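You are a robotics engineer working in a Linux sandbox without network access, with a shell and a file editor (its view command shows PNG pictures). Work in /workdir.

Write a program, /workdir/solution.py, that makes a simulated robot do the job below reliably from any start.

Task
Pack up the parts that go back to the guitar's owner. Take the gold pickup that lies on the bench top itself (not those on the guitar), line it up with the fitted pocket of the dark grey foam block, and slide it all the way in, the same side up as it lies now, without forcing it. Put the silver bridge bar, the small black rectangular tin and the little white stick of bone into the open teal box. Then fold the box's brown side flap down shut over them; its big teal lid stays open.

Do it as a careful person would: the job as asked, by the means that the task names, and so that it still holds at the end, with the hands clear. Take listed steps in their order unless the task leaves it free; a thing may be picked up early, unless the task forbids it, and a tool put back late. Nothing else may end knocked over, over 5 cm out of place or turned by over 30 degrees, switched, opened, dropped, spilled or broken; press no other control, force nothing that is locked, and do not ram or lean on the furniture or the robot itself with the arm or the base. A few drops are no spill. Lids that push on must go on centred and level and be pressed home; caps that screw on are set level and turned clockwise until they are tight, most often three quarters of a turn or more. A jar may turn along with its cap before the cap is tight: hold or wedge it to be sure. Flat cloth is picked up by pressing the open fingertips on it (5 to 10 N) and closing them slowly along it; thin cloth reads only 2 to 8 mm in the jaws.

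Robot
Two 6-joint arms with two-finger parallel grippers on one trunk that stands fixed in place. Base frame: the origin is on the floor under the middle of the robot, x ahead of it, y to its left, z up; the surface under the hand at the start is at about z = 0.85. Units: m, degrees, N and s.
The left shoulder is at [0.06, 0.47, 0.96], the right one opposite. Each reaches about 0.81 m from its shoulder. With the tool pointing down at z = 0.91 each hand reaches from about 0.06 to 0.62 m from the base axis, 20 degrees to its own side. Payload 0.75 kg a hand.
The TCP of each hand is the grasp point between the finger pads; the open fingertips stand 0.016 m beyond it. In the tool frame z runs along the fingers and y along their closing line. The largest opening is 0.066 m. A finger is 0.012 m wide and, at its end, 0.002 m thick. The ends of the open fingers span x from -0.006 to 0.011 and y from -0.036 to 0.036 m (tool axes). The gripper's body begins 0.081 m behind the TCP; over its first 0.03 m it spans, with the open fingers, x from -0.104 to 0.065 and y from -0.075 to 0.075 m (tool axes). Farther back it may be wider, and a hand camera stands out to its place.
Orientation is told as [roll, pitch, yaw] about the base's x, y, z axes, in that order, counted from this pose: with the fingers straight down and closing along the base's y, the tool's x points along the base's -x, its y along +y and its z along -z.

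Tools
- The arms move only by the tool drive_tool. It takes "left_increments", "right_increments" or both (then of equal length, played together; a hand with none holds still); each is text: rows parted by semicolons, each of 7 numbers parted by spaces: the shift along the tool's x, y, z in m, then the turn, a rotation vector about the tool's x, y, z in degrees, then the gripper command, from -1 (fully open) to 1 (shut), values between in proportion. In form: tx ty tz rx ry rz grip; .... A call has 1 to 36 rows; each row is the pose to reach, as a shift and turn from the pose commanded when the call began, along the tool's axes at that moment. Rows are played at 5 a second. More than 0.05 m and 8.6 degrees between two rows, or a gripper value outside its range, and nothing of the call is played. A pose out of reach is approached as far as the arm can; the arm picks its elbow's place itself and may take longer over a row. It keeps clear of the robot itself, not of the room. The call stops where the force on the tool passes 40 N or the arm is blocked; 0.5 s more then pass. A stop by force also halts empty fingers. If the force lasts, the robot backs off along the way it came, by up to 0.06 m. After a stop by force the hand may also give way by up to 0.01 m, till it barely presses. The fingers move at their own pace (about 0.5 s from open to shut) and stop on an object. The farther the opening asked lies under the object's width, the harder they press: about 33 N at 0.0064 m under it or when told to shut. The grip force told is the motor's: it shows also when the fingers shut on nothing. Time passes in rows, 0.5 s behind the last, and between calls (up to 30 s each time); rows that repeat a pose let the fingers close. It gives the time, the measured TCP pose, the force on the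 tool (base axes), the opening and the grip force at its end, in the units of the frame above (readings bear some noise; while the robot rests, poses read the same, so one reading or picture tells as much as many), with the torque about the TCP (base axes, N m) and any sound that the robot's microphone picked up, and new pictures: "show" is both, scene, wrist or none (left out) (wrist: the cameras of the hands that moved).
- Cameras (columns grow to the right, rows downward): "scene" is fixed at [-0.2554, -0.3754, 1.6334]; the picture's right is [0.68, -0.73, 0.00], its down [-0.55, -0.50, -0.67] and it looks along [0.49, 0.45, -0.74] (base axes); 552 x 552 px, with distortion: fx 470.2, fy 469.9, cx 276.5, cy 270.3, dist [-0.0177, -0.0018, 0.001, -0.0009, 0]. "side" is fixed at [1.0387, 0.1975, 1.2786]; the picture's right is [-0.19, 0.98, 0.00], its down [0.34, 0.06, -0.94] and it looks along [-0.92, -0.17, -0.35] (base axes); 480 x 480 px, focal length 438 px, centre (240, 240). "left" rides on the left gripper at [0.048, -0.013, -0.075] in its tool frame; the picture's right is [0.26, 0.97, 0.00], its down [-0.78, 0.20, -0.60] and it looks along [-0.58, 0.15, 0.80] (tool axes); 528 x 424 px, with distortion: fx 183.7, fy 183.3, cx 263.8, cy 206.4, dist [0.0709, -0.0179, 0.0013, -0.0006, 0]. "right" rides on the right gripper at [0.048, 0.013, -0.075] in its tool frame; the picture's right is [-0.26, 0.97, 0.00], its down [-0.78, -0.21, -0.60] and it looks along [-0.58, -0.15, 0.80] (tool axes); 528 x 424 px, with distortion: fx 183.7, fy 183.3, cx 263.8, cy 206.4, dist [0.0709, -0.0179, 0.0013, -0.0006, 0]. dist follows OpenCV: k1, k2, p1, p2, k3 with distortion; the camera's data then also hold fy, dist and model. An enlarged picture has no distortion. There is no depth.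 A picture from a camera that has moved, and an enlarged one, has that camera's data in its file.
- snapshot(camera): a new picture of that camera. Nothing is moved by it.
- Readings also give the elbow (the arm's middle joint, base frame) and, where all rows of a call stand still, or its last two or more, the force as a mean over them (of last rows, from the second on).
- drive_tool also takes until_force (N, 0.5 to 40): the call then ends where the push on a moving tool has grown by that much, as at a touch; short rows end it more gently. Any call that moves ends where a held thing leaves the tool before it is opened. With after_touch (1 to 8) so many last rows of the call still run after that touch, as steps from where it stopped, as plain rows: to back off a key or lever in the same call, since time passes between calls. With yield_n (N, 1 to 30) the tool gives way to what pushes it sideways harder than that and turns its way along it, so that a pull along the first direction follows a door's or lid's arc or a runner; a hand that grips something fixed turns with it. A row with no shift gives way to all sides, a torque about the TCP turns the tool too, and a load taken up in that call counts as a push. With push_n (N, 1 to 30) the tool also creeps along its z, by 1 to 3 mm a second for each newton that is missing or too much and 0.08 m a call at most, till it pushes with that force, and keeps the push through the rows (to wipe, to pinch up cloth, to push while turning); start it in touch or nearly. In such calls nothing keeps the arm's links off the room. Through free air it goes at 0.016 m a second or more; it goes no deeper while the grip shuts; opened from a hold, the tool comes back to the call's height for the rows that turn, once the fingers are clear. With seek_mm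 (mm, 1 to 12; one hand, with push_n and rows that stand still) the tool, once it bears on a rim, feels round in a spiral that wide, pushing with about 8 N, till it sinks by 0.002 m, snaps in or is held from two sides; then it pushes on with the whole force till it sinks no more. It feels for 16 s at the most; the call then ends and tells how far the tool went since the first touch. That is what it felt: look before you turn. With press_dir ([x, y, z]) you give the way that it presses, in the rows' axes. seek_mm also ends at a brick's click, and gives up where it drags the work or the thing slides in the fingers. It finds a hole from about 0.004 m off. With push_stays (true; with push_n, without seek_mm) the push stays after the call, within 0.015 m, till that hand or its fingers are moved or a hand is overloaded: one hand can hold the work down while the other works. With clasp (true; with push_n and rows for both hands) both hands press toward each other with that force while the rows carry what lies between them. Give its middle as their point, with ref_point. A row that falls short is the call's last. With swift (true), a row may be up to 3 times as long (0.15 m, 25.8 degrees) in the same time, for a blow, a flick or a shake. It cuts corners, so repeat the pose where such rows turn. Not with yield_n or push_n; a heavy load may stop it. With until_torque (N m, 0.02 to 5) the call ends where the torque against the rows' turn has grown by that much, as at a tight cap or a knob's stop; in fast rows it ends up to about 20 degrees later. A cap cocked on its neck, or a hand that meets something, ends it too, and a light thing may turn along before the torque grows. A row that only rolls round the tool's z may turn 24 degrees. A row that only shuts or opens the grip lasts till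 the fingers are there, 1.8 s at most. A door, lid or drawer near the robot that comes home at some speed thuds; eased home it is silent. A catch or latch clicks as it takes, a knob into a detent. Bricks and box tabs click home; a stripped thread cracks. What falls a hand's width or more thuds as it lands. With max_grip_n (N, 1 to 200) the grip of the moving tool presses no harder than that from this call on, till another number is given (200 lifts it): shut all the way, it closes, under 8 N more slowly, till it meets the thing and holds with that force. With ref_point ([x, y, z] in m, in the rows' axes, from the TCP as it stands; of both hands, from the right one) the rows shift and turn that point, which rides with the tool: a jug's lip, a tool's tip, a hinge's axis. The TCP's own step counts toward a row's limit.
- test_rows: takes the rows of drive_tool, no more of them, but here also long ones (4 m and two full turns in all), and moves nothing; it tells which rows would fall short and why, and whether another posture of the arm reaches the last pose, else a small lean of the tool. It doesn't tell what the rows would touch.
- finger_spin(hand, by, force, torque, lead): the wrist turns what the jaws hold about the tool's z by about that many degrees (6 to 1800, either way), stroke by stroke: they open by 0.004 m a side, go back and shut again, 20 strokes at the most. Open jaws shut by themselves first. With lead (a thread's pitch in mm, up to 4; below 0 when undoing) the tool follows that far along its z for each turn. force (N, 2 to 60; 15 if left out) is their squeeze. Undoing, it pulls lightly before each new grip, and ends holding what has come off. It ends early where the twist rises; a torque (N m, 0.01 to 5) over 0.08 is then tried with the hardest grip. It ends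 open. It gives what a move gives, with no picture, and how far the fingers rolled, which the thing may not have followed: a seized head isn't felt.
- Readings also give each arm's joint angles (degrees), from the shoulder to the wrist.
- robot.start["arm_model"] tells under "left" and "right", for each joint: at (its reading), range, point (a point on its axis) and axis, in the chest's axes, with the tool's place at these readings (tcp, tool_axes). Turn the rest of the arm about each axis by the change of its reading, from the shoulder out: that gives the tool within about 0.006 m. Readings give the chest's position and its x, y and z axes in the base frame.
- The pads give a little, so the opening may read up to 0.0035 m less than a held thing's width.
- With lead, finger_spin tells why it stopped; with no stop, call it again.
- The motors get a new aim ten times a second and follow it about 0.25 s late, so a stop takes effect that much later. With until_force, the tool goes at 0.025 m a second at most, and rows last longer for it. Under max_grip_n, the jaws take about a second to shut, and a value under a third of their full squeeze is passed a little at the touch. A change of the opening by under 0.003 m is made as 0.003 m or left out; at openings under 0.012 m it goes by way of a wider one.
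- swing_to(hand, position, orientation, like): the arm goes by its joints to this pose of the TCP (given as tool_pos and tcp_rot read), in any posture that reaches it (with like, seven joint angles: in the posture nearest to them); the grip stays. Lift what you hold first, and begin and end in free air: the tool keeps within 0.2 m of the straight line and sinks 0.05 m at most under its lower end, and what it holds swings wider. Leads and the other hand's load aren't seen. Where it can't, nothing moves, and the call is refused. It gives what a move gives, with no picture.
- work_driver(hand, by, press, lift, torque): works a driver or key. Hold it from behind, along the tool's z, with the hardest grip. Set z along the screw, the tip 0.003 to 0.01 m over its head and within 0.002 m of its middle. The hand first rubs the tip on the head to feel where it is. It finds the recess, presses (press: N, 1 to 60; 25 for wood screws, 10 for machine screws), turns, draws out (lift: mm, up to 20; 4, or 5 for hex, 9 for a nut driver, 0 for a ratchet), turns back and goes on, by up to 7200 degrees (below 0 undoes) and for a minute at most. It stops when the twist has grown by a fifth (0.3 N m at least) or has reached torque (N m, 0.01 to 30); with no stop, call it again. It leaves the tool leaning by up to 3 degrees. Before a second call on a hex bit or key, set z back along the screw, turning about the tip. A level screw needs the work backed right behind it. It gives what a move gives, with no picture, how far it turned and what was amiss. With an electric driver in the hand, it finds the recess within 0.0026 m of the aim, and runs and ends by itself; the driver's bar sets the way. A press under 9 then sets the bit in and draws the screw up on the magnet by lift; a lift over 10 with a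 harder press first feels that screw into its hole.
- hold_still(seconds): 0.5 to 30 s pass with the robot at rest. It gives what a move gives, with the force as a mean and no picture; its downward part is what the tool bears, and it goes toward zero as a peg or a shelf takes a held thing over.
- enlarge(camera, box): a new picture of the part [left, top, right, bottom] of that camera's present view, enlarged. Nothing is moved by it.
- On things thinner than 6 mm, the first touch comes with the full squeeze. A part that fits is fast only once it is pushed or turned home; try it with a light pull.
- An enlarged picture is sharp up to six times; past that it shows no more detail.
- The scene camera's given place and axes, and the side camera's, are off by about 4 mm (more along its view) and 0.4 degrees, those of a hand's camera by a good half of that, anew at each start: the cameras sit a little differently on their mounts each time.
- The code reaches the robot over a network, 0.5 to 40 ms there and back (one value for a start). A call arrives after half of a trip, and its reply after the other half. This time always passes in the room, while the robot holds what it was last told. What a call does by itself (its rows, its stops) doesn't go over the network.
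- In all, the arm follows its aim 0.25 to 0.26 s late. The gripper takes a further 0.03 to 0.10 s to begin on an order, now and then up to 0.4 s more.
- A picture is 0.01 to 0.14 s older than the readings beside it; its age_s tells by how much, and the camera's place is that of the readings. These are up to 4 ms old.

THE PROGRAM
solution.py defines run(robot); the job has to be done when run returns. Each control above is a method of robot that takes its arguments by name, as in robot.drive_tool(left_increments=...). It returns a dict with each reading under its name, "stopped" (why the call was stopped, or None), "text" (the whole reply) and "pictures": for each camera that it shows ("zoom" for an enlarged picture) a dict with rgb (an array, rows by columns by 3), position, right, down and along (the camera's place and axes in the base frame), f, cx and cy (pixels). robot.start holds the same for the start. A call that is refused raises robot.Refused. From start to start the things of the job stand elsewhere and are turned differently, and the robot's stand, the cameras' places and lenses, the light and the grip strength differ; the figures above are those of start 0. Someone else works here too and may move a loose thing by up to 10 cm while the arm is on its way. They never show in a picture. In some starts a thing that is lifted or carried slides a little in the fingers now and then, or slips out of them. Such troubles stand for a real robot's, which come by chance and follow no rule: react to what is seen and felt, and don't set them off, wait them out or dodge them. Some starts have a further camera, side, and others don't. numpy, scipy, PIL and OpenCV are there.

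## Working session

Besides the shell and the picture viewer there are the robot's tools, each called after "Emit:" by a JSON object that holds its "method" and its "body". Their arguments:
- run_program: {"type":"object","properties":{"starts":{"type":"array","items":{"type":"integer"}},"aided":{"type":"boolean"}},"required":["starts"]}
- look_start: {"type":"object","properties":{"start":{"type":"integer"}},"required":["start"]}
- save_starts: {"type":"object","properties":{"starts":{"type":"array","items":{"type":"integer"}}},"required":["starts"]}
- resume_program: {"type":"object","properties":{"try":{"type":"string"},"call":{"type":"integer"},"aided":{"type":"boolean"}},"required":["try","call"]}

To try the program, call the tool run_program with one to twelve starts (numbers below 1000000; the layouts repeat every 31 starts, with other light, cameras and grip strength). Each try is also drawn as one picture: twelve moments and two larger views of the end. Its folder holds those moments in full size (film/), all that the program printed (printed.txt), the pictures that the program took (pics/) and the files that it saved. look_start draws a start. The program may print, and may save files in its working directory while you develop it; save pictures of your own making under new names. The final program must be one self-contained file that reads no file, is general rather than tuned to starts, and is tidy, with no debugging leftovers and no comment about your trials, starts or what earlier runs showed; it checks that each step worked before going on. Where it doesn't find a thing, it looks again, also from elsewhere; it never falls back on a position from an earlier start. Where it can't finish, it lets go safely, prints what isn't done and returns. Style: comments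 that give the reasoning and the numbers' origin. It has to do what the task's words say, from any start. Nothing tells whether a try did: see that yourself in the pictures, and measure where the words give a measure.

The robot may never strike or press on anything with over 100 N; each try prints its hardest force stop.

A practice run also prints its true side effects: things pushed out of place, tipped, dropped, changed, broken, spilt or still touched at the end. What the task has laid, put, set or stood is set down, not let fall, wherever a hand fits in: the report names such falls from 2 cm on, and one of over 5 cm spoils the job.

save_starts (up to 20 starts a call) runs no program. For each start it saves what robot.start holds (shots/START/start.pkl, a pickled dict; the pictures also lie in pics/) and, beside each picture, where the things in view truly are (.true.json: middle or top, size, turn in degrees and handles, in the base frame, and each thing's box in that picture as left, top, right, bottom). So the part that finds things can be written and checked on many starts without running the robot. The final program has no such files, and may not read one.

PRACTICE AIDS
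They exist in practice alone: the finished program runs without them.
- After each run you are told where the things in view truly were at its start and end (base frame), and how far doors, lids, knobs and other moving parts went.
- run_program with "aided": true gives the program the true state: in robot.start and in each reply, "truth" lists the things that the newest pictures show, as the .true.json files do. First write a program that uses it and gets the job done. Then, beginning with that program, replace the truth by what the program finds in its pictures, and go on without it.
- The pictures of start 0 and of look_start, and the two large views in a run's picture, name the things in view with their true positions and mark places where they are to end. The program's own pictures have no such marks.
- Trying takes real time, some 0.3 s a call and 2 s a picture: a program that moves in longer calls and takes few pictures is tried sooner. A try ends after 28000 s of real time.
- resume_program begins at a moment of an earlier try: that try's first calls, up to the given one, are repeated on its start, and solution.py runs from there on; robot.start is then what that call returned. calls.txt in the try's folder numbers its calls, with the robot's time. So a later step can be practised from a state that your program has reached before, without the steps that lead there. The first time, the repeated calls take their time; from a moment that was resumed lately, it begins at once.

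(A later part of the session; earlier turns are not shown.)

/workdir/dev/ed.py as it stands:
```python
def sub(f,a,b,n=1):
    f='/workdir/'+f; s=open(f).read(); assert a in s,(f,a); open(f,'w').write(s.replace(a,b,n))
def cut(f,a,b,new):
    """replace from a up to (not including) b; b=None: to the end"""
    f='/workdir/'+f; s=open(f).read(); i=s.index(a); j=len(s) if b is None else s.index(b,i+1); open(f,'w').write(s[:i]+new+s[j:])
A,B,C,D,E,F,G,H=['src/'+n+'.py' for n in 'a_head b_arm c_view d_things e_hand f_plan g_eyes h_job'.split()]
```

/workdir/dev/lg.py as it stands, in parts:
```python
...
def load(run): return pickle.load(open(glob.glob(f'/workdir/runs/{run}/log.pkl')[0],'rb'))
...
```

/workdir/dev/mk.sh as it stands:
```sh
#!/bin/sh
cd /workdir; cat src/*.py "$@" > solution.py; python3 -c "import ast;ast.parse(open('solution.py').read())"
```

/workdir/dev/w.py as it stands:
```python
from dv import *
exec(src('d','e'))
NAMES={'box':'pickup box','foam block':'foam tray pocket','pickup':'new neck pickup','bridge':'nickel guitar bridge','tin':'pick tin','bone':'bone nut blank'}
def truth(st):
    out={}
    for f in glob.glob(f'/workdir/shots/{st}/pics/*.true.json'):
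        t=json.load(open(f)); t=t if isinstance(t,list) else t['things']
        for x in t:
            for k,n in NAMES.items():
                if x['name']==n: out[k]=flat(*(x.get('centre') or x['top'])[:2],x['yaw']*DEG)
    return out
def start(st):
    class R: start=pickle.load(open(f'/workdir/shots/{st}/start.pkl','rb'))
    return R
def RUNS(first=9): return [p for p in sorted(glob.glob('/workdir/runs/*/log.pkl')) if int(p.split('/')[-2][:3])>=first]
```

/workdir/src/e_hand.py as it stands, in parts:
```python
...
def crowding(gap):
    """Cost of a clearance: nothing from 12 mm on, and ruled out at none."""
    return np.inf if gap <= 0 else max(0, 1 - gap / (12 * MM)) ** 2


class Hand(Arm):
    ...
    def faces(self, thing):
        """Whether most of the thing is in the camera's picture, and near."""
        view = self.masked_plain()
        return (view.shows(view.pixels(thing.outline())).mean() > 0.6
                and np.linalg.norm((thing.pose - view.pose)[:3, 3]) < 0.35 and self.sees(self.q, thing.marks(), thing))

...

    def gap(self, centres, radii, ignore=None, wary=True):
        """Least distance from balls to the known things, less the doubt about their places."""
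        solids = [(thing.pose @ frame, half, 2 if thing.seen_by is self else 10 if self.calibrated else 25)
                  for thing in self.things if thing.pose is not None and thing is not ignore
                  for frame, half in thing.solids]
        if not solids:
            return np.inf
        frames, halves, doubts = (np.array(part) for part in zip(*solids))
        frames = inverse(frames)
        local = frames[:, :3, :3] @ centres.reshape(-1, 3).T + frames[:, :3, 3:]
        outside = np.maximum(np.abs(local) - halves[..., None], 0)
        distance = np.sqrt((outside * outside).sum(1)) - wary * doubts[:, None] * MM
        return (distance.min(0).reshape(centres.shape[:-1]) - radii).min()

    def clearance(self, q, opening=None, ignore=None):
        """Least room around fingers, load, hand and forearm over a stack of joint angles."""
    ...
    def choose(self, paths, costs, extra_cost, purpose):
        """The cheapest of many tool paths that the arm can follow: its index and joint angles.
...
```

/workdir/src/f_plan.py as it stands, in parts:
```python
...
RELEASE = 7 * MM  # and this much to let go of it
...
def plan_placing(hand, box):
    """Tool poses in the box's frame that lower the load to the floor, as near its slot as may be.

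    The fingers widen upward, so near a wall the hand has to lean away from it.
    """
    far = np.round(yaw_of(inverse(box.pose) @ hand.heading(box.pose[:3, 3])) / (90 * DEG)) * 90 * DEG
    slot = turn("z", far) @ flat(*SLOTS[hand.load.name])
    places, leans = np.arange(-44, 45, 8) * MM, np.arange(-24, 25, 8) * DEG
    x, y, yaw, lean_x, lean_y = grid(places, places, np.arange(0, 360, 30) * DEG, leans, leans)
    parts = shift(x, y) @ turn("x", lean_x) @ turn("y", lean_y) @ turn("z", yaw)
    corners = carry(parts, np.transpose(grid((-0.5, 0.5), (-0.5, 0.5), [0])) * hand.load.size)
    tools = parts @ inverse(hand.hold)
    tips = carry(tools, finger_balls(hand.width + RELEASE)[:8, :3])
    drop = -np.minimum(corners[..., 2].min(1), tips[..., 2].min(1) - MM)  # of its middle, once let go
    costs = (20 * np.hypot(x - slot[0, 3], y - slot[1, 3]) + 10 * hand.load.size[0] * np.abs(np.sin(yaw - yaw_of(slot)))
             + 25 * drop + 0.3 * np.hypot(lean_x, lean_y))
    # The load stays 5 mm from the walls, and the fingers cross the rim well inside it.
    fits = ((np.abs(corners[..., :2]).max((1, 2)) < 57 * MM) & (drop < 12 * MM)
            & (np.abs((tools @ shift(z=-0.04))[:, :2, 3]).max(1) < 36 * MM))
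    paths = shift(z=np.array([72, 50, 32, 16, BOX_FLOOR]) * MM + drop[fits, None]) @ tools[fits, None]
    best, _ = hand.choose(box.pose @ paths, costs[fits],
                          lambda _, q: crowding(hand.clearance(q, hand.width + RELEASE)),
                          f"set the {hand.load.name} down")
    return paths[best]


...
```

```bash
cd /workdir && export OMP_NUM_THREADS=1 && sed -i -E 's/ignore=None/ignore=()/; s/ignore=(thing|foam|box)\)/ignore=[\1])/; s/thing is not ignore/thing not in ignore/; s/self.sees\(self.q, thing.marks\(\), thing\)/self.sees(self.q, thing.marks(), [thing])/' src/*.py dev/g1.py && cd dev && python3 - <<'E'
from ed import *
cut(F,"    best, _ = hand.choose(box.pose @ paths, costs[fits],","    return paths[best]",'''    packed = [thing for thing in hand.things if thing.small]

    def extra_cost(_, q):  # at worst a fingertip may brush a part that lies in the box already
        cost = crowding(hand.clearance(q, hand.width + RELEASE, ignore=packed))
        return cost if cost == np.inf else cost + min(crowding(hand.clearance(q, hand.width + RELEASE)) / 2, 1)

    best, _ = hand.choose(box.pose @ paths, costs[fits], extra_cost, f"set the {hand.load.name} down")
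''')
E
cd ..; (python3 dev/g1.py $(seq 0 2 30) > tmp/a.txt 2>&1 & python3 dev/g1.py $(seq 1 2 29); wait; cat tmp/a.txt)
```

```text
1: PU 10 seat c0.00 | t0^90 ->(4,36,180) l16 gap9 | t0^95 ->(20,-12,-90) l11 gap8 | t0^93 ->(-20,-12,-90) l11 gap5 | right 2s
3: PU 0 seat c0.00 | t0^90 ->(-28,-4,-90) l16 gap13 | t0^91 ->(20,20,0) l8 gap9 | t0^90 ->(12,-20,180) l0 gap6 | left 2s
5: PU 0 seat c0.00^82 | t24^104 ->(28,4,90) l11 gap8 | t10^108 ->(-12,-20,0) l16 gap7 | t0^92 ->(-12,28,2) l18 gap7 | right 4s
7: PU 0 seat c0.00^82 | t0^106 ->(28,-4,-90) l8 gap9 | t36^130 ->(-20,-28,-173) l29 gap3 | t0^92 ->(-12,20,2) l18 gap5 | right 8s
9: PU 0 seat c0.00 | t30^222 ->(-36,-12,-90) l11 gap6 | t12^165 ->(12,20,179) l11 gap10 | t0^166 ->(4,-20,0) l0 gap6 | right 6s
11: PU 0 seat c0.00 | t0^136 ->(4,-28,180) l8 gap11 | t12^165 ->(-20,12,-90) l16 gap7 | t0^135 ->(20,12,90) l8 gap7 | right 5s
13: PU 0 seat c0.00 | t12^165 ->(-36,4,90) l25 gap11 | t0^166 ->(12,20,0) l8 gap9 | t0^166 ->(12,-20,0) l0 gap8 | right 7s
15: PU 0 seat c0.00 | t26^223 ->(-28,-4,-90) l8 gap10 | t0^226 ->(12,20,1) l11 gap9 | t0^135 ->(12,-20,-0) l8 gap7 | right 10s
17: PU 0 seat c0.00 | t0^96 ->(-28,-4,90) l18 gap14 | t0^96 ->(12,28,2) l18 gap6 | t0^93 ->(12,-12,-179) l11 gap6 | left 2s
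19: PU 0 seat c0.00 | t12^97 ->(-28,-4,-90) l11 gap9 | t0^196 ->(12,20,180) l8 gap7 | t0^166 ->(12,-20,0) l0 gap8 | left 10s
21: PU 0 seat c0.00 | t12^92 ->(-36,-12,-90) l16 gap6 | t0^96 ->(12,20,-178) l18 gap14 | t0^96 ->(12,-20,180) l16 gap8 | left 2s
23: PU 0 seat c0.00 | t24^134 ->(20,-4,90) l16 gap9 | t0^106 ->(-20,-20,179) l11 gap8 | t0^106 ->(-20,20,-179) l11 gap5 | right 11s
25: PU 0 seat c0.00 | t0^90 ->(4,36,0) l16 gap9 | t0^95 ->(20,-12,-90) l11 gap8 | t0^93 ->(-20,-12,-90) l11 gap5 | right 2s
27: PU 0 seat c0.00 | t24^97 ->(-28,4,90) l18 gap10 | t0^196 ->(20,20,0) l16 gap10 | t0^166 ->(12,-20,0) l0 gap6 | left 10s
29: PU 0 seat c0.00 | t0^90 ->(-28,-4,90) l16 gap13 | t16^99 ->(20,20,180) l16 gap11 | t0^93 ->(12,-20,-0) l8 gap6 | left 2s
0: PU 0 seat c0.00 | t0^136 ->(4,-28,180) l8 gap11 | t0^136 ->(-20,12,-90) l18 gap6 | t0^136 ->(20,12,90) l8 gap7 | right 5s
2: PU 0 seat c0.00 | t0^106 ->(28,-4,-90) l8 gap9 | t0^106 ->(-20,-20,-1) l11 gap9 | t0^106 ->(-12,28,2) l18 gap7 | right 4s
4: PU 0 seat c0.00 | t0 ->(36,-4,90) l16 gap7 | t0^100 ->(-12,4,58) l24 gap6 | t0^93 ->(12,12,178) l18 gap-6 | right 24s
6: PU 0 seat c0.00 | t0^106 ->(4,36,0) l16 gap9 | t0^91 ->(20,-12,90) l8 gap8 | t0^92 ->(-20,-12,-90) l11 gap6 | right 2s
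8: PU 0 seat c0.00^82 | t0^106 ->(-28,-4,90) l16 gap13 | t0^95 ->(12,20,1) l11 gap6 | t24^95 ->(12,-20,180) l8 gap6 | left 3s
10: PU 0 seat c0.00 | t0^106 ->(4,-28,-0) l8 gap11 | t0^136 ->(-12,20,-90) l11 gap10 | t0^106 ->(28,12,90) l11 gap5 | right 7s
12: PU 0 seat c0.00 | t0^106 ->(-28,-4,-90) l16 gap13 | t24^192 ->(20,20,-176) l25 gap10 | t0^166 ->(12,-20,-0) l8 gap2 | right 10s
14: PU 10 seat c0.00 | t0^90 ->(28,-4,-90) l8 gap9 | t0^105 ->(-20,-20,-1) l11 gap9 | t0^92 ->(-12,28,-178) l18 gap7 | right 4s
16: PU 0 seat c0.00 | t0^90 ->(4,36,180) l16 gap9 | t0^91 ->(20,-12,90) l8 gap8 | t0^90 ->(-20,-12,-90) l8 gap5 | right 3s
18: PU 0 seat c0.00 | t0^106 ->(-28,-4,-90) l16 gap13 | t0^91 ->(20,20,180) l8 gap9 | t0^89 ->(12,-20,180) l0 gap6 | left 3s
20: PU 0 seat c0.00 | t0^106 ->(4,-28,180) l8 gap11 | t0^106 ->(-20,12,90) l18 gap6 | t0^106 ->(20,12,90) l8 gap7 | right 5s
22: PU 0 seat c0.10 | t0^91 ->(-20,-4,90) l24 gap10 | t0^96 ->(20,20,-178) l18 gap4 | t0^93 ->(20,-20,-0) l8 gap5 | left 2s
24: PU 0 seat c0.00 | t0^106 ->(28,-4,-90) l8 gap9 | t20^108 ->(-12,-20,0) l24 gap7 | t0^106 ->(-12,28,2) l18 gap7 | right 5s
26: PU 0 seat c0.00^82 | t36^187 ->(-4,-4,90) l16 gap10 | t36^220 ->(28,12,90) l25 gap6 | t0^136 ->(12,-20,180) l0 gap-7 | right 42s
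28: PU 0 seat c0.00 | t0^105 ->(-28,-4,90) l16 gap13 | t24^102 ->(20,20,176) l25 gap10 | t0^93 ->(12,-20,180) l8 gap5 | left 3s
30: PU 0 seat c0.00 | t0^106 ->(28,-4,-90) l8 gap9 | t0^106 ->(-20,-20,179) l11 gap9 | t24^104 ->(-20,28,-32) l24 gap1 | right 25s
```

```bash
cd /workdir && export OMP_NUM_THREADS=1 && cd dev && python3 - <<'E'
from ed import *
cut(F,"        cost = crowding(hand.clearance(q, hand.width + RELEASE, ignore=packed))","\n    best, _ = hand.choose(box.pose @ paths",'''        if hand.clearance(q, hand.width + RELEASE, ignore=packed) <= 0:
            return np.inf
        return min(crowding(hand.clearance(q, hand.width + RELEASE)), 2)
''')
E
cd ..; (python3 dev/g1.py 4 30 > tmp/a.txt 2>&1 & python3 dev/g1.py 26 12; wait; cat tmp/a.txt); dev/mk.sh dev/hook.py
```

```text
26: PU 0 seat c0.00^82 | t36^217 ->(-36,4,90) l18 gap2 | t36^190 ->(12,20,-118) l24 gap10 | t0^136 ->(28,-28,-0) l0 gap5 | right 16s
12: PU 0 seat c0.00 | t0^106 ->(-28,-4,-90) l16 gap13 | t24^192 ->(20,20,-176) l25 gap10 | t0^166 ->(12,-20,1) l11 gap6 | right 10s
4: PU 0 seat c0.00 | t0 ->(36,-4,90) l16 gap7 | t0^96 ->(-12,-20,90) l16 gap2 | t0^96 ->(4,28,-121) l18 gap4 | right 18s
30: PU 0 seat c0.00 | t0^106 ->(28,-4,-90) l8 gap9 | t0^106 ->(-20,-20,179) l11 gap9 | t24^95 ->(-20,20,-1) l11 gap1 | right 19s
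```

Emit:
{"method": "run_program", "body": {"starts": [9,26,3,4], "aided": true}}

```text
start 9: the program ran to its end; ended at 287 s after 168 calls; force stops 0; side effects: none; picture: runs/011_start9/film.png
truly, at the start (base frame, m): new neck pickup middle [0.332, 0.492, 0.865], turned 155.0 degrees; foam tray pocket top [0.351, 0.154, 0.854], turned -115.0 degrees; nickel guitar bridge middle [0.32, -0.202, 0.857], turned -166.0 degrees; pickup box top [0.282, -0.062, 0.853], turned -160.0 degrees; pick tin middle [0.434, -0.188, 0.854], turned -166.0 degrees; bone nut blank middle [0.411, -0.254, 0.854], turned -121.0 degrees; box flap middle [0.359, -0.034, 0.932], turned to 126.0 degrees (shut 0.0, open 170.0); box lid middle [0.316, -0.158, 0.974], turned to 118.2 degrees (shut 0.0, open 175.0); pickup box middle [0.282, -0.062, 0.878], turned -160.0 degrees; pick tin lid middle [0.434, -0.188, 0.86], turned to -0.0 degrees (shut 0.0, open 120.0); foam tray middle [0.355, 0.153, 0.862], turned -115.0 degrees; guitar pick middle [0.496, -0.2, 0.851], turned -80.0 degrees; guitar pick middle [0.496, -0.271, 0.851], turned 40.0 degrees; gold control knob middle [0.502, -0.015, 0.857], turned -90.0 degrees; gold control knob middle [0.498, 0.222, 0.857], turned -90.0 degrees; alcohol pad dish middle [0.615, -0.24, 0.858], turned -90.0 degrees
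truly, at the end (base frame, m): new neck pickup middle [0.349, 0.153, 0.869], turned 65.0 degrees; foam tray pocket top [0.348, 0.154, 0.854], turned -115.0 degrees; nickel guitar bridge middle [0.317, -0.035, 0.86], turned 111.0 degrees; pickup box top [0.282, -0.061, 0.853], turned -160.0 degrees; pick tin middle [0.289, -0.09, 0.857], turned 19.0 degrees; bone nut blank middle [0.266, -0.047, 0.857], turned -161.0 degrees; box flap middle [0.314, -0.048, 0.907], turned to -0.0 degrees (shut 0.0, open 170.0); felt oil dauber middle [0.51, 0.48, 0.877], turned -55.0 degrees; box lid middle [0.317, -0.157, 0.974], turned to 118.4 degrees (shut 0.0, open 175.0); soldering block middle [0.52, -0.435, 0.859], turned -90.0 degrees; felt polishing block middle [0.525, 0.565, 0.864], turned -114.0 degrees; brass wool tip cleaner middle [0.55, -0.62, 0.863], turned -90.0 degrees; oil pad tin middle [0.53, 0.66, 0.856], turned -90.0 degrees; guitar pick middle [0.496, -0.271, 0.851], turned 40.0 degrees; gold control knob middle [0.535, 0.33, 0.857], turned -90.0 degrees; foam tray middle [0.352, 0.153, 0.862], turned -115.0 degrees
truly, parts that move: box flap turns from 0 (shut) to 170 (open) degrees: 126 at the start, -0 to 126.1 on the way, -0 at the end; box lid turns from 0 (shut) to 175 (open) degrees: 118.2 at the start, 118.2 to 118.4 on the way, 118.4 at the end; pick tin lid turns from 0 (shut) to 120 (open) degrees: -0 at the start, -0 to -0 on the way, -0 at the end; neck tone pot shaft turns from 0 (shut) to 300 (open) degrees: 95 at the start, 95 to 95 on the way, 95 at the end; vibrato arm turns from 0 (shut) to 130 (open) degrees: 0 at the start, 0 to 0 on the way, 0 at the end
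1  0. ] yaw 0.6
  grip 0.0
  [52] t265 r spot box 1.00 d[ 1.  -1.2  1.5] err [ 5.4 -8.3  1.5] yaw 0.5
  contact move miss [ -0.9  -0.7 -10.5] F [5.4, 5.1, 14.6]
   truth box flap -0.0
  [53] flap -0.4 -0.0 box err [ 5.8 -7.3  0. ] yaw 0.5
== park [] t 280.0 cpu 37
UNDONE [] {'pu': ([0.854, 0.884], 0), 'box flap': -0.0, 'box lid': 118.4, 'pick tin lid': -0.0} t 286.5

start 26: the program ran to its end; ended at 357 s after 220 calls; force stops 0; side effects: none; picture: runs/011_start26/film.png
truly, at the start (base frame, m): new neck pickup middle [0.408, 0.362, 0.865], turned -57.0 degrees; foam tray pocket top [0.274, 0.154, 0.854], turned 136.0 degrees; nickel guitar bridge middle [0.295, -0.311, 0.857], turned 168.0 degrees; pickup box top [0.321, -0.127, 0.853], turned -166.0 degrees; pick tin middle [0.408, -0.271, 0.854], turned -157.0 degrees; bone nut blank middle [0.305, -0.37, 0.854], turned 63.0 degrees; box flap middle [0.401, -0.107, 0.932], turned to 126.0 degrees (shut 0.0, open 170.0); box lid middle [0.345, -0.227, 0.974], turned to 118.2 degrees (shut 0.0, open 175.0); pick tin lid middle [0.408, -0.271, 0.86], turned to -0.0 degrees (shut 0.0, open 120.0); guitar pick middle [0.496, -0.3, 0.851], turned -80.0 degrees; guitar pick middle [0.496, -0.371, 0.851], turned 40.0 degrees; foam tray middle [0.272, 0.151, 0.862], turned 136.0 degrees; pickup box middle [0.321, -0.127, 0.878], turned -166.0 degrees; alcohol pad dish middle [0.615, -0.34, 0.858], turned -90.0 degrees; guitar pick middle [0.592, -0.43, 0.853], turned 110.0 degrees; gold control knob middle [0.498, 0.122, 0.857], turned -90.0 degrees
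truly, at the end (base frame, m): new neck pickup middle [0.274, 0.156, 0.869], turned -44.0 degrees; foam tray pocket top [0.273, 0.157, 0.854], turned 136.0 degrees; nickel guitar bridge middle [0.355, -0.122, 0.86], turned -76.0 degrees; pickup box top [0.321, -0.126, 0.853], turned -166.0 degrees; pick tin middle [0.316, -0.159, 0.857], turned -17.0 degrees; bone nut blank middle [0.307, -0.109, 0.857], turned 14.0 degrees; box flap middle [0.401, -0.106, 0.932], turned to 126.0 degrees (shut 0.0, open 170.0); box lid middle [0.345, -0.226, 0.974], turned to 118.2 degrees (shut 0.0, open 175.0); soldering block middle [0.52, -0.535, 0.859], turned -90.0 degrees; guitar pick middle [0.496, -0.371, 0.851], turned 40.0 degrees; felt oil dauber middle [0.51, 0.38, 0.877], turned -55.0 degrees; felt polishing block middle [0.525, 0.465, 0.864], turned -114.0 degrees; oil pad tin middle [0.53, 0.56, 0.856], turned -90.0 degrees; guitar pick middle [0.496, -0.3, 0.851], turned -80.0 degrees; gold guitar bridge middle [0.505, 0.695, 0.857], turned -76.0 degrees; pick tin lid middle [0.316, -0.159, 0.863], turned to -0.0 degrees (shut 0.0, open 120.0)
truly, parts that move: box flap turns from 0 (shut) to 170 (open) degrees: 126 at the start, 126 to 126 on the way, 126 at the end; box lid turns from 0 (shut) to 175 (open) degrees: 118.2 at the start, 118.2 to 118.2 on the way, 118.2 at the end; pick tin lid turns from 0 (shut) to 120 (open) degrees: -0 at the start, -0 to -0 on the way, -0 at the end; neck tone pot shaft turns from 0 (shut) to 300 (open) degrees: 95 at the start, 95 to 95 on the way, 95 at the end; meter key slides from 0 (shut) to 2 (open) mm: -0 at the start, -0 to -0 on the way, -0 at the end; vibrato arm turns from 0 (shut) to 130 (open) degrees: 0 at the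 start, 0 to 0 on the way, 0 at the end
r spot box 0.94 d[-2.2  0.9 -3.2] err [-9.9 -7.1 -3.2] yaw 0.8
  contact move miss [-1.5  1.2  2.2] F [3.6, 5.1, 5.5]
  [66] flap 44.1 126.0 box err [-7.6 -7.6  0. ] yaw -0.1
Trouble: the flap is not shut.
== FAILED
== park [] t 351.6 cpu 47
UNDONE ['the flap is not shut'] {'pu': ([0.854, 0.884], 0), 'box flap': 126.0, 'box lid': 118.2, 'pick tin lid': -0.0} t 356.8

start 3: the program ran to its end; ended at 549 s after 338 calls; force stops 0; side effects: new pickup neck was dropped, not set down; picture: runs/011_start3/film.png
truly, at the start (base frame, m): new neck pickup middle [0.256, 0.257, 0.865], turned 105.0 degrees; foam tray pocket top [0.266, 0.091, 0.854], turned -20.0 degrees; nickel guitar bridge middle [0.302, -0.191, 0.857], turned 62.0 degrees; pickup box top [0.417, -0.07, 0.853], turned -90.0 degrees; pick tin middle [0.44, -0.278, 0.854], turned 76.0 degrees; bone nut blank middle [0.392, -0.338, 0.854], turned 97.0 degrees; box flap middle [0.416, 0.013, 0.932], turned to 126.0 degrees (shut 0.0, open 170.0); foam tray middle [0.266, 0.095, 0.862], turned -20.0 degrees; pickup box middle [0.417, -0.07, 0.878], turned -90.0 degrees; box lid middle [0.519, -0.07, 0.974], turned to 118.2 degrees (shut 0.0, open 175.0); gold control knob middle [0.498, 0.172, 0.857], turned -90.0 degrees; gold control knob middle [0.502, -0.065, 0.857], turned -90.0 degrees; pick tin lid middle [0.441, -0.278, 0.86], turned to -0.0 degrees (shut 0.0, open 120.0); gold control knob middle [0.52, 0.21, 0.857], turned -90.0 degrees; guitar pick middle [0.496, -0.25, 0.851], turned -80.0 degrees; guitar pick middle [0.496, -0.321, 0.851], turned 40.0 degrees
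truly, at the end (base frame, m): new neck pickup middle [0.266, 0.089, 0.869], turned 160.0 degrees; foam tray pocket top [0.266, 0.089, 0.854], turned -20.0 degrees; nickel guitar bridge middle [0.418, -0.042, 0.86], turned -179.0 degrees; pickup box top [0.42, -0.071, 0.853], turned -90.0 degrees; pick tin middle [0.438, -0.091, 0.857], turned -90.0 degrees; bone nut blank middle [0.389, -0.079, 0.857], turned 89.0 degrees; box flap middle [0.419, -0.037, 0.907], turned to -0.0 degrees (shut 0.0, open 170.0); felt oil dauber middle [0.51, 0.43, 0.877], turned -55.0 degrees; soldering block middle [0.52, -0.485, 0.859], turned -90.0 degrees; guitar pick middle [0.496, -0.321, 0.851], turned 40.0 degrees; brass wool tip cleaner middle [0.55, -0.67, 0.863], turned -90.0 degrees; guitar pick middle [0.496, -0.25, 0.851], turned -80.0 degrees; gold control knob middle [0.535, 0.28, 0.857], turned -90.0 degrees; guitar pick middle [0.592, -0.379, 0.853], turned 110.0 degrees; gold guitar bridge middle [0.505, 0.745, 0.857], turned -76.0 degrees; soldering iron middle [0.619, -0.57, 0.898], turned 180.0 degrees
truly, parts that move: box flap turns from 0 (shut) to 170 (open) degrees: 126 at the start, -0 to 126.1 on the way, -0 at the end; box lid turns from 0 (shut) to 175 (open) degrees: 118.2 at the start, 118.2 to 118.4 on the way, 118.4 at the end; pick tin lid turns from 0 (shut) to 120 (open) degrees: -0 at the start, -0 to 0.5 on the way, 0.4 at the end; neck tone pot shaft turns from 0 (shut) to 300 (open) degrees: 95 at the start, 95 to 95 on the way, 95 at the end; bridge tone pot shaft turns from 0 (shut) to 300 (open) degrees: 205 at the start, 205 to 205 on the way, 205 at the end; vibrato arm turns from 0 (shut) to 130 (open) degrees: 0 at the start, 0 to 0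 on the way, 0 at the end
  0. ] yaw 1.0
  grip 0.0
  [132] t526 r spot box 1.00 d[ 5.3 -1.4  0.5] err [-0.6 -1.4  0.5] yaw 1.1
  contact move miss [  2.7   1.5 -10.7] F [2.8, 9.0, 12.8]
   truth box flap -0.0
  [133] flap 0.2 -0.0 box err [-7.2  0.8  0. ] yaw 1.0
== park [] t 541.9 cpu 130
UNDONE [] {'pu': ([0.854, 0.884], 0), 'box flap': -0.0, 'box lid': 118.4, 'pick tin lid': 0.4} t 548.5

start 4: the program ran to its end; ended at 355 s after 245 calls; force stops 5, the hardest at 50 N; side effects: none; picture: runs/011_start4/film.png
truly, at the start (base frame, m): new neck pickup middle [0.248, 0.404, 0.865], turned 49.0 degrees; foam tray pocket top [0.288, 0.283, 0.854], turned -86.0 degrees; nickel guitar bridge middle [0.287, -0.323, 0.857], turned -124.0 degrees; pickup box top [0.37, 0.044, 0.853], turned 43.0 degrees; pick tin middle [0.409, -0.212, 0.854], turned -113.0 degrees; bone nut blank middle [0.397, -0.266, 0.854], turned -157.0 degrees; box flap middle [0.31, -0.013, 0.932], turned to 126.0 degrees (shut 0.0, open 170.0); box lid middle [0.3, 0.119, 0.974], turned to 118.2 degrees (shut 0.0, open 175.0); pickup box middle [0.37, 0.044, 0.878], turned 43.0 degrees; pick tin lid middle [0.408, -0.212, 0.86], turned to -0.0 degrees (shut 0.0, open 120.0); foam tray middle [0.291, 0.284, 0.862], turned -86.0 degrees; gold control knob middle [0.502, -0.015, 0.857], turned -90.0 degrees; guitar pick middle [0.496, -0.2, 0.851], turned -80.0 degrees; gold control knob middle [0.498, 0.222, 0.857], turned -90.0 degrees; guitar pick middle [0.496, -0.271, 0.851], turned 40.0 degrees; gold control knob middle [0.52, 0.26, 0.857], turned -90.0 degrees
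truly, at the end (base frame, m): new neck pickup middle [0.29, 0.28, 0.869], turned 94.0 degrees; foam tray pocket top [0.29, 0.28, 0.854], turned -86.0 degrees; nickel guitar bridge middle [0.287, -0.323, 0.857], turned -124.0 degrees; pickup box top [0.37, 0.044, 0.853], turned 43.0 degrees; pick tin middle [0.4, 0.057, 0.857], turned -135.0 degrees; bone nut blank middle [0.371, 0.086, 0.857], turned -144.0 degrees; box flap middle [0.31, -0.013, 0.932], turned to 126.0 degrees (shut 0.0, open 170.0); foam tray middle [0.293, 0.282, 0.862], turned -86.0 degrees; felt oil dauber middle [0.51, 0.48, 0.877], turned -55.0 degrees; soldering block middle [0.52, -0.435, 0.859], turned -90.0 degrees; felt polishing block middle [0.525, 0.565, 0.864], turned -114.0 degrees; brass wool tip cleaner middle [0.55, -0.62, 0.863], turned -90.0 degrees; box lid middle [0.3, 0.119, 0.974], turned to 118.2 degrees (shut 0.0, open 175.0); guitar pick middle [0.496, -0.271, 0.851], turned 40.0 degrees; oil pad tin middle [0.53, 0.66, 0.856], turned -90.0 degrees; gold control knob middle [0.535, 0.33, 0.857], turned -90.0 degrees
truly, parts that move: box flap turns from 0 (shut) to 170 (open) degrees: 126 at the start, 126 to 126 on the way, 126 at the end; box lid turns from 0 (shut) to 175 (open) degrees: 118.2 at the start, 118.2 to 118.2 on the way, 118.2 at the end; pick tin lid turns from 0 (shut) to 120 (open) degrees: -0 at the start, -0 to 0.4 on the way, 0.2 at the end; neck tone pot shaft turns from 0 (shut) to 300 (open) degrees: 95 at the start, 95 to 95 on the way, 95 at the end; vibrato arm turns from 0 (shut) to 130 (open) degrees: 0 at the start, 0 to 0 on the way, 0 at the end
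80] t347 r spot tin 0.94 d[-0.9  1.8 -0.8] err [ 5.  -2.6  2.2] yaw 0.7
== pack ['bone'] t 347.4 cpu 62
  [81] t347 r spot bone 0.94 d[-1.4  1.6 -1.1] err [ 4.6 -3.1  1.9] yaw 0.7
== park [] t 347.4 cpu 62
UNDONE ['the bridge is not seen in the box', 'the flap is not shut'] {'pu': ([0.854, 0.884], 0), 'box flap': 126.0, 'box lid': 118.2, 'pick tin lid': 0.2} t 355.2
```

```bash
cd /workdir; grep -v '^ *$' runs/011_start3/printed.txt | cut -c1-190 | head -150
```

```text
== wake [] t 0 cpu 1
  fingers right [-1.1  1.9  3.2] 0.96
  fingers left [ 0.4  2.7 -1.7] 0.99
== survey [] t 9.8 cpu 1
  [2] sweep scene box err [ 0.9 -1.6  0. ] yaw -0.1
  [3] sweep scene foam block err [ 9.1 -0.9  0. ] yaw -0.2
  [4] sweep scene pickup err [ 7.5 -0.8  0. ] yaw -0.6
  [5] sweep scene bridge err [ 3.7 -1.6  0. ] yaw -0.8
  [6] sweep scene tin err [ 1.5 -3.4  0. ] yaw -0.2
  [7] sweep scene bone err [ 2.3 -2.5  0. ] yaw -1.1
== seat_pickup [] t 9.8 cpu 17
  [8] t30 l spot foam block NONE
  [9] t30 l spot foam block 0.63 d[-14.5 -14.9   3.1] err [ -5.4 -15.8   3.1] yaw 2.4
  calib 1 [0.1 0.3 0.2 1.5 1.4 0.1 0.  0. ] worst 0.9
  [10] t36 l spot foam block 0.97 d[-1.3 -0.7 -1.1] err [-1.5 -0.1 -1.1] yaw 2.3
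  calib 2 [ 0.   0.   0.5  1.3  1.8  1.8 -0.   0.1] worst 1.1
  [11] t40 l spot foam block 0.91 d[-0.3  2.3 -0.9] err [-5.3  5.9 -0.9] yaw 0.9
  calib 3 [ 0.   0.4 -0.2  1.5  2.1  2.2 -0.   0.8] worst 1.8
  [12] t42 l spot foam block 0.71 d[ 0.6  0.6 -0.1] err [-2.8  4.1 -0.1] yaw 0.5
  calib 4 [ 0.   0.3  0.   1.5  2.   2.4 -0.   1.1] worst 2.0
  [13] t47 l spot box 0.81 d[-2.7  7.5 -1.5] err [-1.9  6.  -1.5] yaw 0.2
  [14] t50 l spot pickup 0.97 d[-13.1   5.   -0.2] err [-5.7  4.2 -0.2] yaw -0.1
  [15] t54 l spot pickup 0.93 d[ 0.3 -0.7 -0.3] err [-5.4  3.5 -0.3] yaw -0.3
  [16] t56 l spot pickup 0.87 d[ 0.2 -0.1 -0.5] err [-5.1  3.4 -0.5] yaw -0.4
  touch miss [-0.1  0.3 -0.8] F [3.0, -1.6, 8.0]
  grip 36.4
  [17] load 0.88 hold [  0.1   0.1 -10.3] [  0.2   0.9 179.8] in foam [-67.  152.5  35.2] [  0.1   0.6 124. ] ([0.887, 0.917], 0)
   truth moved pickup [  10. -163.] yaw 56 [0.898, 0.94] 10
  [18] t66 l spot foam block NONE
   truth moved pickup [-1. -3.] yaw -42 [0.996, 1.026] 1
  [19] t69 l spot foam block NONE
   truth moved pickup [-1.  3.] yaw 0 [1.085, 1.115] 0
  [20] sweep left foam block NONE
  [21] sweep scene foam block err [ 7.5 -0.9  0. ] yaw -0.3
   truth moved pickup [10. -7.] yaw 1 [0.996, 1.025] 0
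  [22] t78 l spot foam block NONE
  [23] sweep side foam block err [ -0.7 -39.    0. ] yaw 180.0
   truth moved pickup [ -6. -37.] yaw -3 [0.998, 1.029] 1
  [24] t83 l spot foam block NONE
   truth moved pickup [39. 49.] yaw 8 [1.093, 1.123] 0
  [25] sweep left foam block NONE
   truth moved pickup [-19. -91.] yaw -8 [1.087, 1.131] 10
  [26] sweep left foam block NONE
   truth moved pickup [ 18. 227.] yaw 20 [1.095, 1.126] 1
  [27] sweep left foam block NONE
   truth moved pickup [  55. -145.] yaw -7 [1.066, 1.122] 20
  [28] sweep left foam block NONE
   truth moved pickup [-74. -82.] yaw -13 [1.065, 1.123] 21
  [29] sweep left foam block NONE
   truth moved pickup [148. 119.] yaw 22 [1.084, 1.129] 10
  [30] sweep left foam block NONE
   truth moved pickup [ -66. -123.] yaw -15 [1.067, 1.125] 20
  [31] sweep left foam block NONE
   truth moved pickup [44. 28.] yaw 6 [1.064, 1.122] 20
  [32] sweep left foam block NONE
   truth moved pickup [ 18. 221.] yaw 21 [1.084, 1.128] 10
  [33] sweep left foam block err [318.8 261.4   0. ] yaw -74.0
   truth moved pickup [132.  97.] yaw 17 [0.987, 1.031] 10
  [34] t119 l spot foam block NONE
   truth moved pickup [-254.   19.] yaw -9 [1.099, 1.131] 2
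  [35] sweep left foam block NONE
   truth moved pickup [ 185. -298.] yaw -63 [1.021, 1.094] 35
  [36] sweep left foam block NONE
   truth moved pickup [-180. -147.] yaw 59 [1.032, 1.106] 32
  [37] sweep left foam block NONE
   truth moved pickup [152. 441.] yaw 12 [1.093, 1.124] 1
  [38] sweep left foam block NONE
Trouble: the foam block is not to be seen.
  grip 36.4
  [39] load 0.84 hold [-0.2  0.  -9.3] [  0.1   0.5 180. ] in foam [ 93.3 327.6 241.8] [   1.2    0.4 -174.2] ([1.093, 1.124], 1)
   truth moved pickup [-200. -278.] yaw -7 [0.902, 0.945] 11
  [40] t147 l spot foam block NONE
   truth moved pickup [-2.  6.] yaw -41 [0.998, 1.029] 1
  [41] t149 l spot foam block NONE
  [42] sweep left foam block NONE
  [43] sweep scene foam block err [ 7.5 -0.9  0. ] yaw -0.3
   truth moved pickup [12. -5.] yaw 1 [1.0, 1.029] 0
  [44] t159 l spot foam block NONE
  [45] sweep side foam block err [ -0.9 -38.7   0. ] yaw -180.0
   truth moved pickup [ -8. -39.] yaw -3 [0.995, 1.025] 0
  [46] t164 l spot foam block NONE
   truth moved pickup [41. 52.] yaw 7 [1.093, 1.123] 0
  [47] sweep left foam block NONE
   truth moved pickup [-22. -92.] yaw -7 [1.087, 1.131] 10
  [48] sweep left foam block NONE
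   truth moved pickup [ 22. 225.] yaw 20 [1.095, 1.127] 1
  [49] sweep left foam block NONE
   truth moved pickup [  53. -145.] yaw -8 [1.066, 1.122] 20
  [50] sweep left foam block NONE
   truth moved pickup [-73. -80.] yaw -12 [1.065, 1.122] 20
  [51] sweep left foam block NONE
   truth moved pickup [146. 117.] yaw 22 [1.084, 1.128] 10
  [52] sweep left foam block NONE
   truth moved pickup [ -66. -122.] yaw -14 [1.064, 1.12] 19
  [53] sweep left foam block NONE
   truth moved pickup [44. 28.] yaw 5 [1.06, 1.116] 20
  [54] sweep left foam block NONE
   STOPPED stopped in row 5 (left hand): the held thing left the tool; the commanded pose is now the measured one
Trouble: the left arm was stopped (stopped in row 5 (left hand): the held thing left the tool; the commanded pose is now the measured one).
  grip 0.0
   truth moved pickup [23. 67.] yaw -11 [0.85, 0.879] 0
  [55] t202 l spot foam block 0.67 d[-0.6  0.3  0.1] err [-4.1  4.3  0.1] yaw 0.3
  [56] seated False 0.00 h 4.2 ([0.85, 0.879], 0)
  [57] t206 l spot pickup 0.90 d[ -8.8 -25.8  -0.3] err [-3.7  5.5 -0.3] yaw 0.3
  [58] t210 l spot pickup 0.94 d[-0.2  0.3 -1.4] err [-3.9  5.8 -1.4] yaw 0.4
  [59] t212 l spot pickup 0.88 d[-0.3 -0.3 -2. ] err [-4.2  5.5 -2. ] yaw 0.3
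  touch miss [-0.  -0.1 -1.1] F [-10.1, 9.9, 2.1]
  grip 36.4
   truth moved pickup [ 6. 22.] yaw 4 [0.85, 0.88] 1
   STOPPED stopped in row 1 (left hand): the held thing left the tool; the commanded pose is now the measured one
Trouble: the left arm was stopped (stopped in row 1 (left hand): the held thing left the tool; the commanded pose is now the measured one).
  grip 0.0
   truth moved pickup [-7. -5.] yaw 0 [0.85, 0.879] 0
  [61] t227 l spot foam block 0.69 d[-0.1  0.5  0.6] err [-4.2  4.8  0.6] yaw 0.4
  [62] seated False 0.00 h 4.3 ([0.85, 0.879], 0)
  [63] t230 l spot pickup 0.93 d[ 3.4  2.8 -0.2] err [-4.2  5.3 -0.2] yaw 0.2
  [64] t233 l spot pickup 0.98 d[-0.4 -0.3 -1. ] err [-4.6  5.  -1. ] yaw -0.1
  [65] t235 l spot pickup 0.91 d[-0.2  0.3 -1.5] err [-4.7  5.3 -1.5] yaw 0.2
  touch miss [-0.1  0.8 -1.4] F [-0.9, -0.4, 4.7]
  grip 36.4
   truth moved pickup [-3.  7.] yaw 0 [0.884, 0.914] 0
  [66] load 0.88 hold [ -2.7  -0.  -12.3] [   0.4   -9.9 -179.9] in foam [143.7  87.2  32.3] [  0.5  -0.  142.3] ([0.884, 0.914], 0)
   truth moved pickup [-166.  -32.] yaw 38 [0.903, 0.947] 12
  [67] t249 l spot foam block NONE
  [68] t252 l spot foam block NONE
  [69] sweep left foam block NONE
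  [70] sweep scene foam block err [ 7.4 -0.9  0. ] yaw -0.3
   truth moved pickup [12. -6.] yaw 1 [0.988, 1.033] 10
  [71] t262 l spot foam block NONE
  [72] sweep side foam block err [ -1.3 -38.    0. ] yaw 179.8
   truth moved pickup [-12. -36.] yaw -3 [0.986, 1.03] 10
  [73] t267 l spot foam block NONE
   truth moved pickup [45. 48.] yaw 7 [1.08, 1.125] 11
  [74] sweep left foam block NONE
   truth moved pickup [-23. -91.] yaw -7 [1.092, 1.122] 0
  [75] sweep left foam block NONE
   truth moved pickup [ 25. 224.] yaw 20 [1.088, 1.132] 10
  [76] sweep left foam block NONE
   truth moved pickup [  49. -143.] yaw -7 [1.07, 1.113] 9
  [77] sweep left foam block NONE
   truth moved pickup [-73. -80.] yaw -13 [1.071, 1.115] 10
  [78] sweep left foam block NONE
   truth moved pickup [149. 116.] yaw 22 [1.086, 1.116] 0
  [79] sweep left foam block NONE
   truth moved pickup [ -68. -120.] yaw -15 [1.071, 1.114] 9
  [80] sweep left foam block NONE
   truth moved pickup [46. 24.] yaw 5 [1.069, 1.113] 10
  [81] sweep left foam block NONE
   truth moved pickup [ 17. 225.] yaw 22 [1.087, 1.117] 0
  [82] sweep left foam block NONE
```

```bash
cd /workdir && cat dev/lg.py dev/dv.py; python3 dev/lg.py 3 500 011_start3 8 9 12 18 19 22 55 67 68
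```

```text
from w import *
def load(run): return pickle.load(open(glob.glob(f'/workdir/runs/{run}/log.pkl')[0],'rb'))
def view(r):
    v=View(dict(r,rgb=cv2.imdecode(r['jpg'],1)),r['pose']); v.free=np.unpackbits(r['free'])[:v.free.size].reshape(v.free.shape); return v
TH={t.name:t for t in make_things(.22)}
def show(r,text=''):
    v=view(r); im=np.clip(v.image[:,:,::-1]*np.where(v.free[...,None],1,.7)+np.where(v.free[...,None],0,[40,0,40]),0,255).astype(np.uint8)
    fits=[(n,p,(0,255,0)) for n,p,s in r['fits']] or ([(r['tag'][5:],r['guess'],(0,0,255))] if 'guess' in r else [])
    for n,p,c in fits:
        for q in v.pixels(carry(p,TH[n].shape.edges(v,p)[0][::2])): cv2.circle(im,tuple(int(np.clip(a,-999,999)*16) for a in q),16,c,-1,cv2.LINE_AA,4)
    cv2.putText(im,f"{text} {r['cam']} {r['tag']} {[round(float(f[2]),2) for f in r['fits']]}",(3,20),0,.6,(255,255,0),2); return im
if __name__=='__main__':
    ims=[]
    for a in sys.argv[3:]:
        if '_' in a: L=load(a)
        else:
            for i in (range(int(a.split('-')[0]),int(a.split('-')[1])+1) if '-' in a else [int(a)]): ims.append(show(L[i],str(i)))
    tile(ims,int(sys.argv[1]),int(sys.argv[2]),'/workdir/tmp/a.png')
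import sys,pickle,json,glob
def src(*names): return ''.join(open(f).read() for n in names for f in sorted(glob.glob(f'/workdir/src/{n}_*.py')))
exec(src('a','b','c'))
np.set_printoptions(suppress=True,linewidth=200,precision=2)
def pinhole(p,z=2.5,box=None):
    K=np.array([[p['f'],0,p['cx']],[0,p.get('fy',p['f']),p['cy']],[0,0,1]]); H,W=p['rgb'].shape[:2]; l,t,r,b=box or (0,0,W,H)
    K2=np.array([[p['f']*z,0,(p['cx']-l)*z],[0,p['f']*z,(p['cy']-t)*z],[0,0,1]])
    m=cv2.initUndistortRectifyMap(K,np.array(p.get('dist',[0]*5),float),None,K2,(int((r-l)*z),int((b-t)*z)),cv2.CV_32FC1)
    return dict(p,rgb=cv2.remap(p['rgb'],*m,cv2.INTER_CUBIC),f=K2[0,0],cx=K2[0,2],cy=K2[1,2])
def draw(s,out=None,z=1,text=''):
    v=s.view; im=np.clip(v.image[:,:,::-1]*np.where(v.free[...,None],1,.7)+np.where(v.free[...,None],0,[40,0,40]),0,255).astype(np.uint8)
    im=cv2.resize(im,None,fx=z,fy=z,interpolation=cv2.INTER_CUBIC)
    for p,g in zip(v.pixels(carry(s.pose,s.points)),s.found): cv2.circle(im,tuple(int(((a+.5)*z-.5)*16) for a in p),20,(0,255,0) if g else (0,0,255),-1,cv2.LINE_AA,4)
    cv2.putText(im,f'{text} {s.support:.2f}',(3,30),0,.6,(255,255,0),2)
    if out: cv2.imwrite(out,im)
    return im
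def tile(ims,n,w,out):
    ims=[cv2.resize(i,(w,int(w*i.shape[0]/i.shape[1])),interpolation=cv2.INTER_AREA) for i in ims]; H=max(i.shape[0] for i in ims)
    ims=[np.vstack([i,np.zeros((H-i.shape[0],w,3),np.uint8)]) for i in ims]
    while len(ims)%n: ims.append(np.zeros_like(ims[0]))
    cv2.imwrite(out,np.vstack([np.hstack(ims[i:i+n]) for i in range(0,len(ims),n)]))
def ba(build,par,sig,views,poses,doubt,reaches,guesses=None,verbose=True):
    """alternate: linearised joint solve of shape parameters and poses"""
    par=np.array(par,float); par0=par.copy(); n=len(par); guesses=guesses or list(poses); poses=list(poses)
    for reach in reaches:
        S=build(par); dP=[]
        for k in range(n):
            for eps in (1e-4,-1e-4):
                p=par.copy(); p[k]+=eps; S2=build(p)
                if len(S2.points)==len(S.points): dP.append((S2.points-S.points)/eps); break
        dP=np.array(dP); Hs=np.diag(1/np.square(sig)); gs=-Hs@(par-par0); keep=[]
        for v,T,G in zip(views,poses,guesses):
            pts,nr,fd,w=find_edges(v,S,T,reach); idx=[int(np.argmin(np.abs(S.points-p).sum(1))) for p in pts]
            C=inverse(v.pose)@T; x,y,z=carry(C,pts).T; miss=((fd-v.pixels(carry(T,pts)))*nr).sum(1)
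            pull=np.c_[nr,-(nr[:,0]*x+nr[:,1]*y)/z]*(v.focal/z)[:,None]@C[:3,:3]; J=np.c_[pull,np.cross(pts,pull)]; K=(dP[:,idx]*pull).sum(-1).T
            W=w/(max(.5,.25*reach*v.scale(T[:3,3]))**2+miss**2)/5; P=np.diag(1/np.square(doubt))
            A=inverse(J.T*W@J+P); B=J.T*W@K; g=J.T*W@miss-P@as_step(inverse(G)@T)
            Hs=Hs+K.T*W@K-B.T@A@B; gs=gs+K.T*W@miss-B.T@A@g; keep.append((A,B,g))
        d=np.linalg.solve(Hs,gs); par=par+d; poses=[T@nudge(A@(g-B@d)) for T,(A,B,g) in zip(poses,keep)]
    if verbose: print(par,'\n+-',np.sqrt(np.diag(inverse(Hs))))
    return par,poses
```

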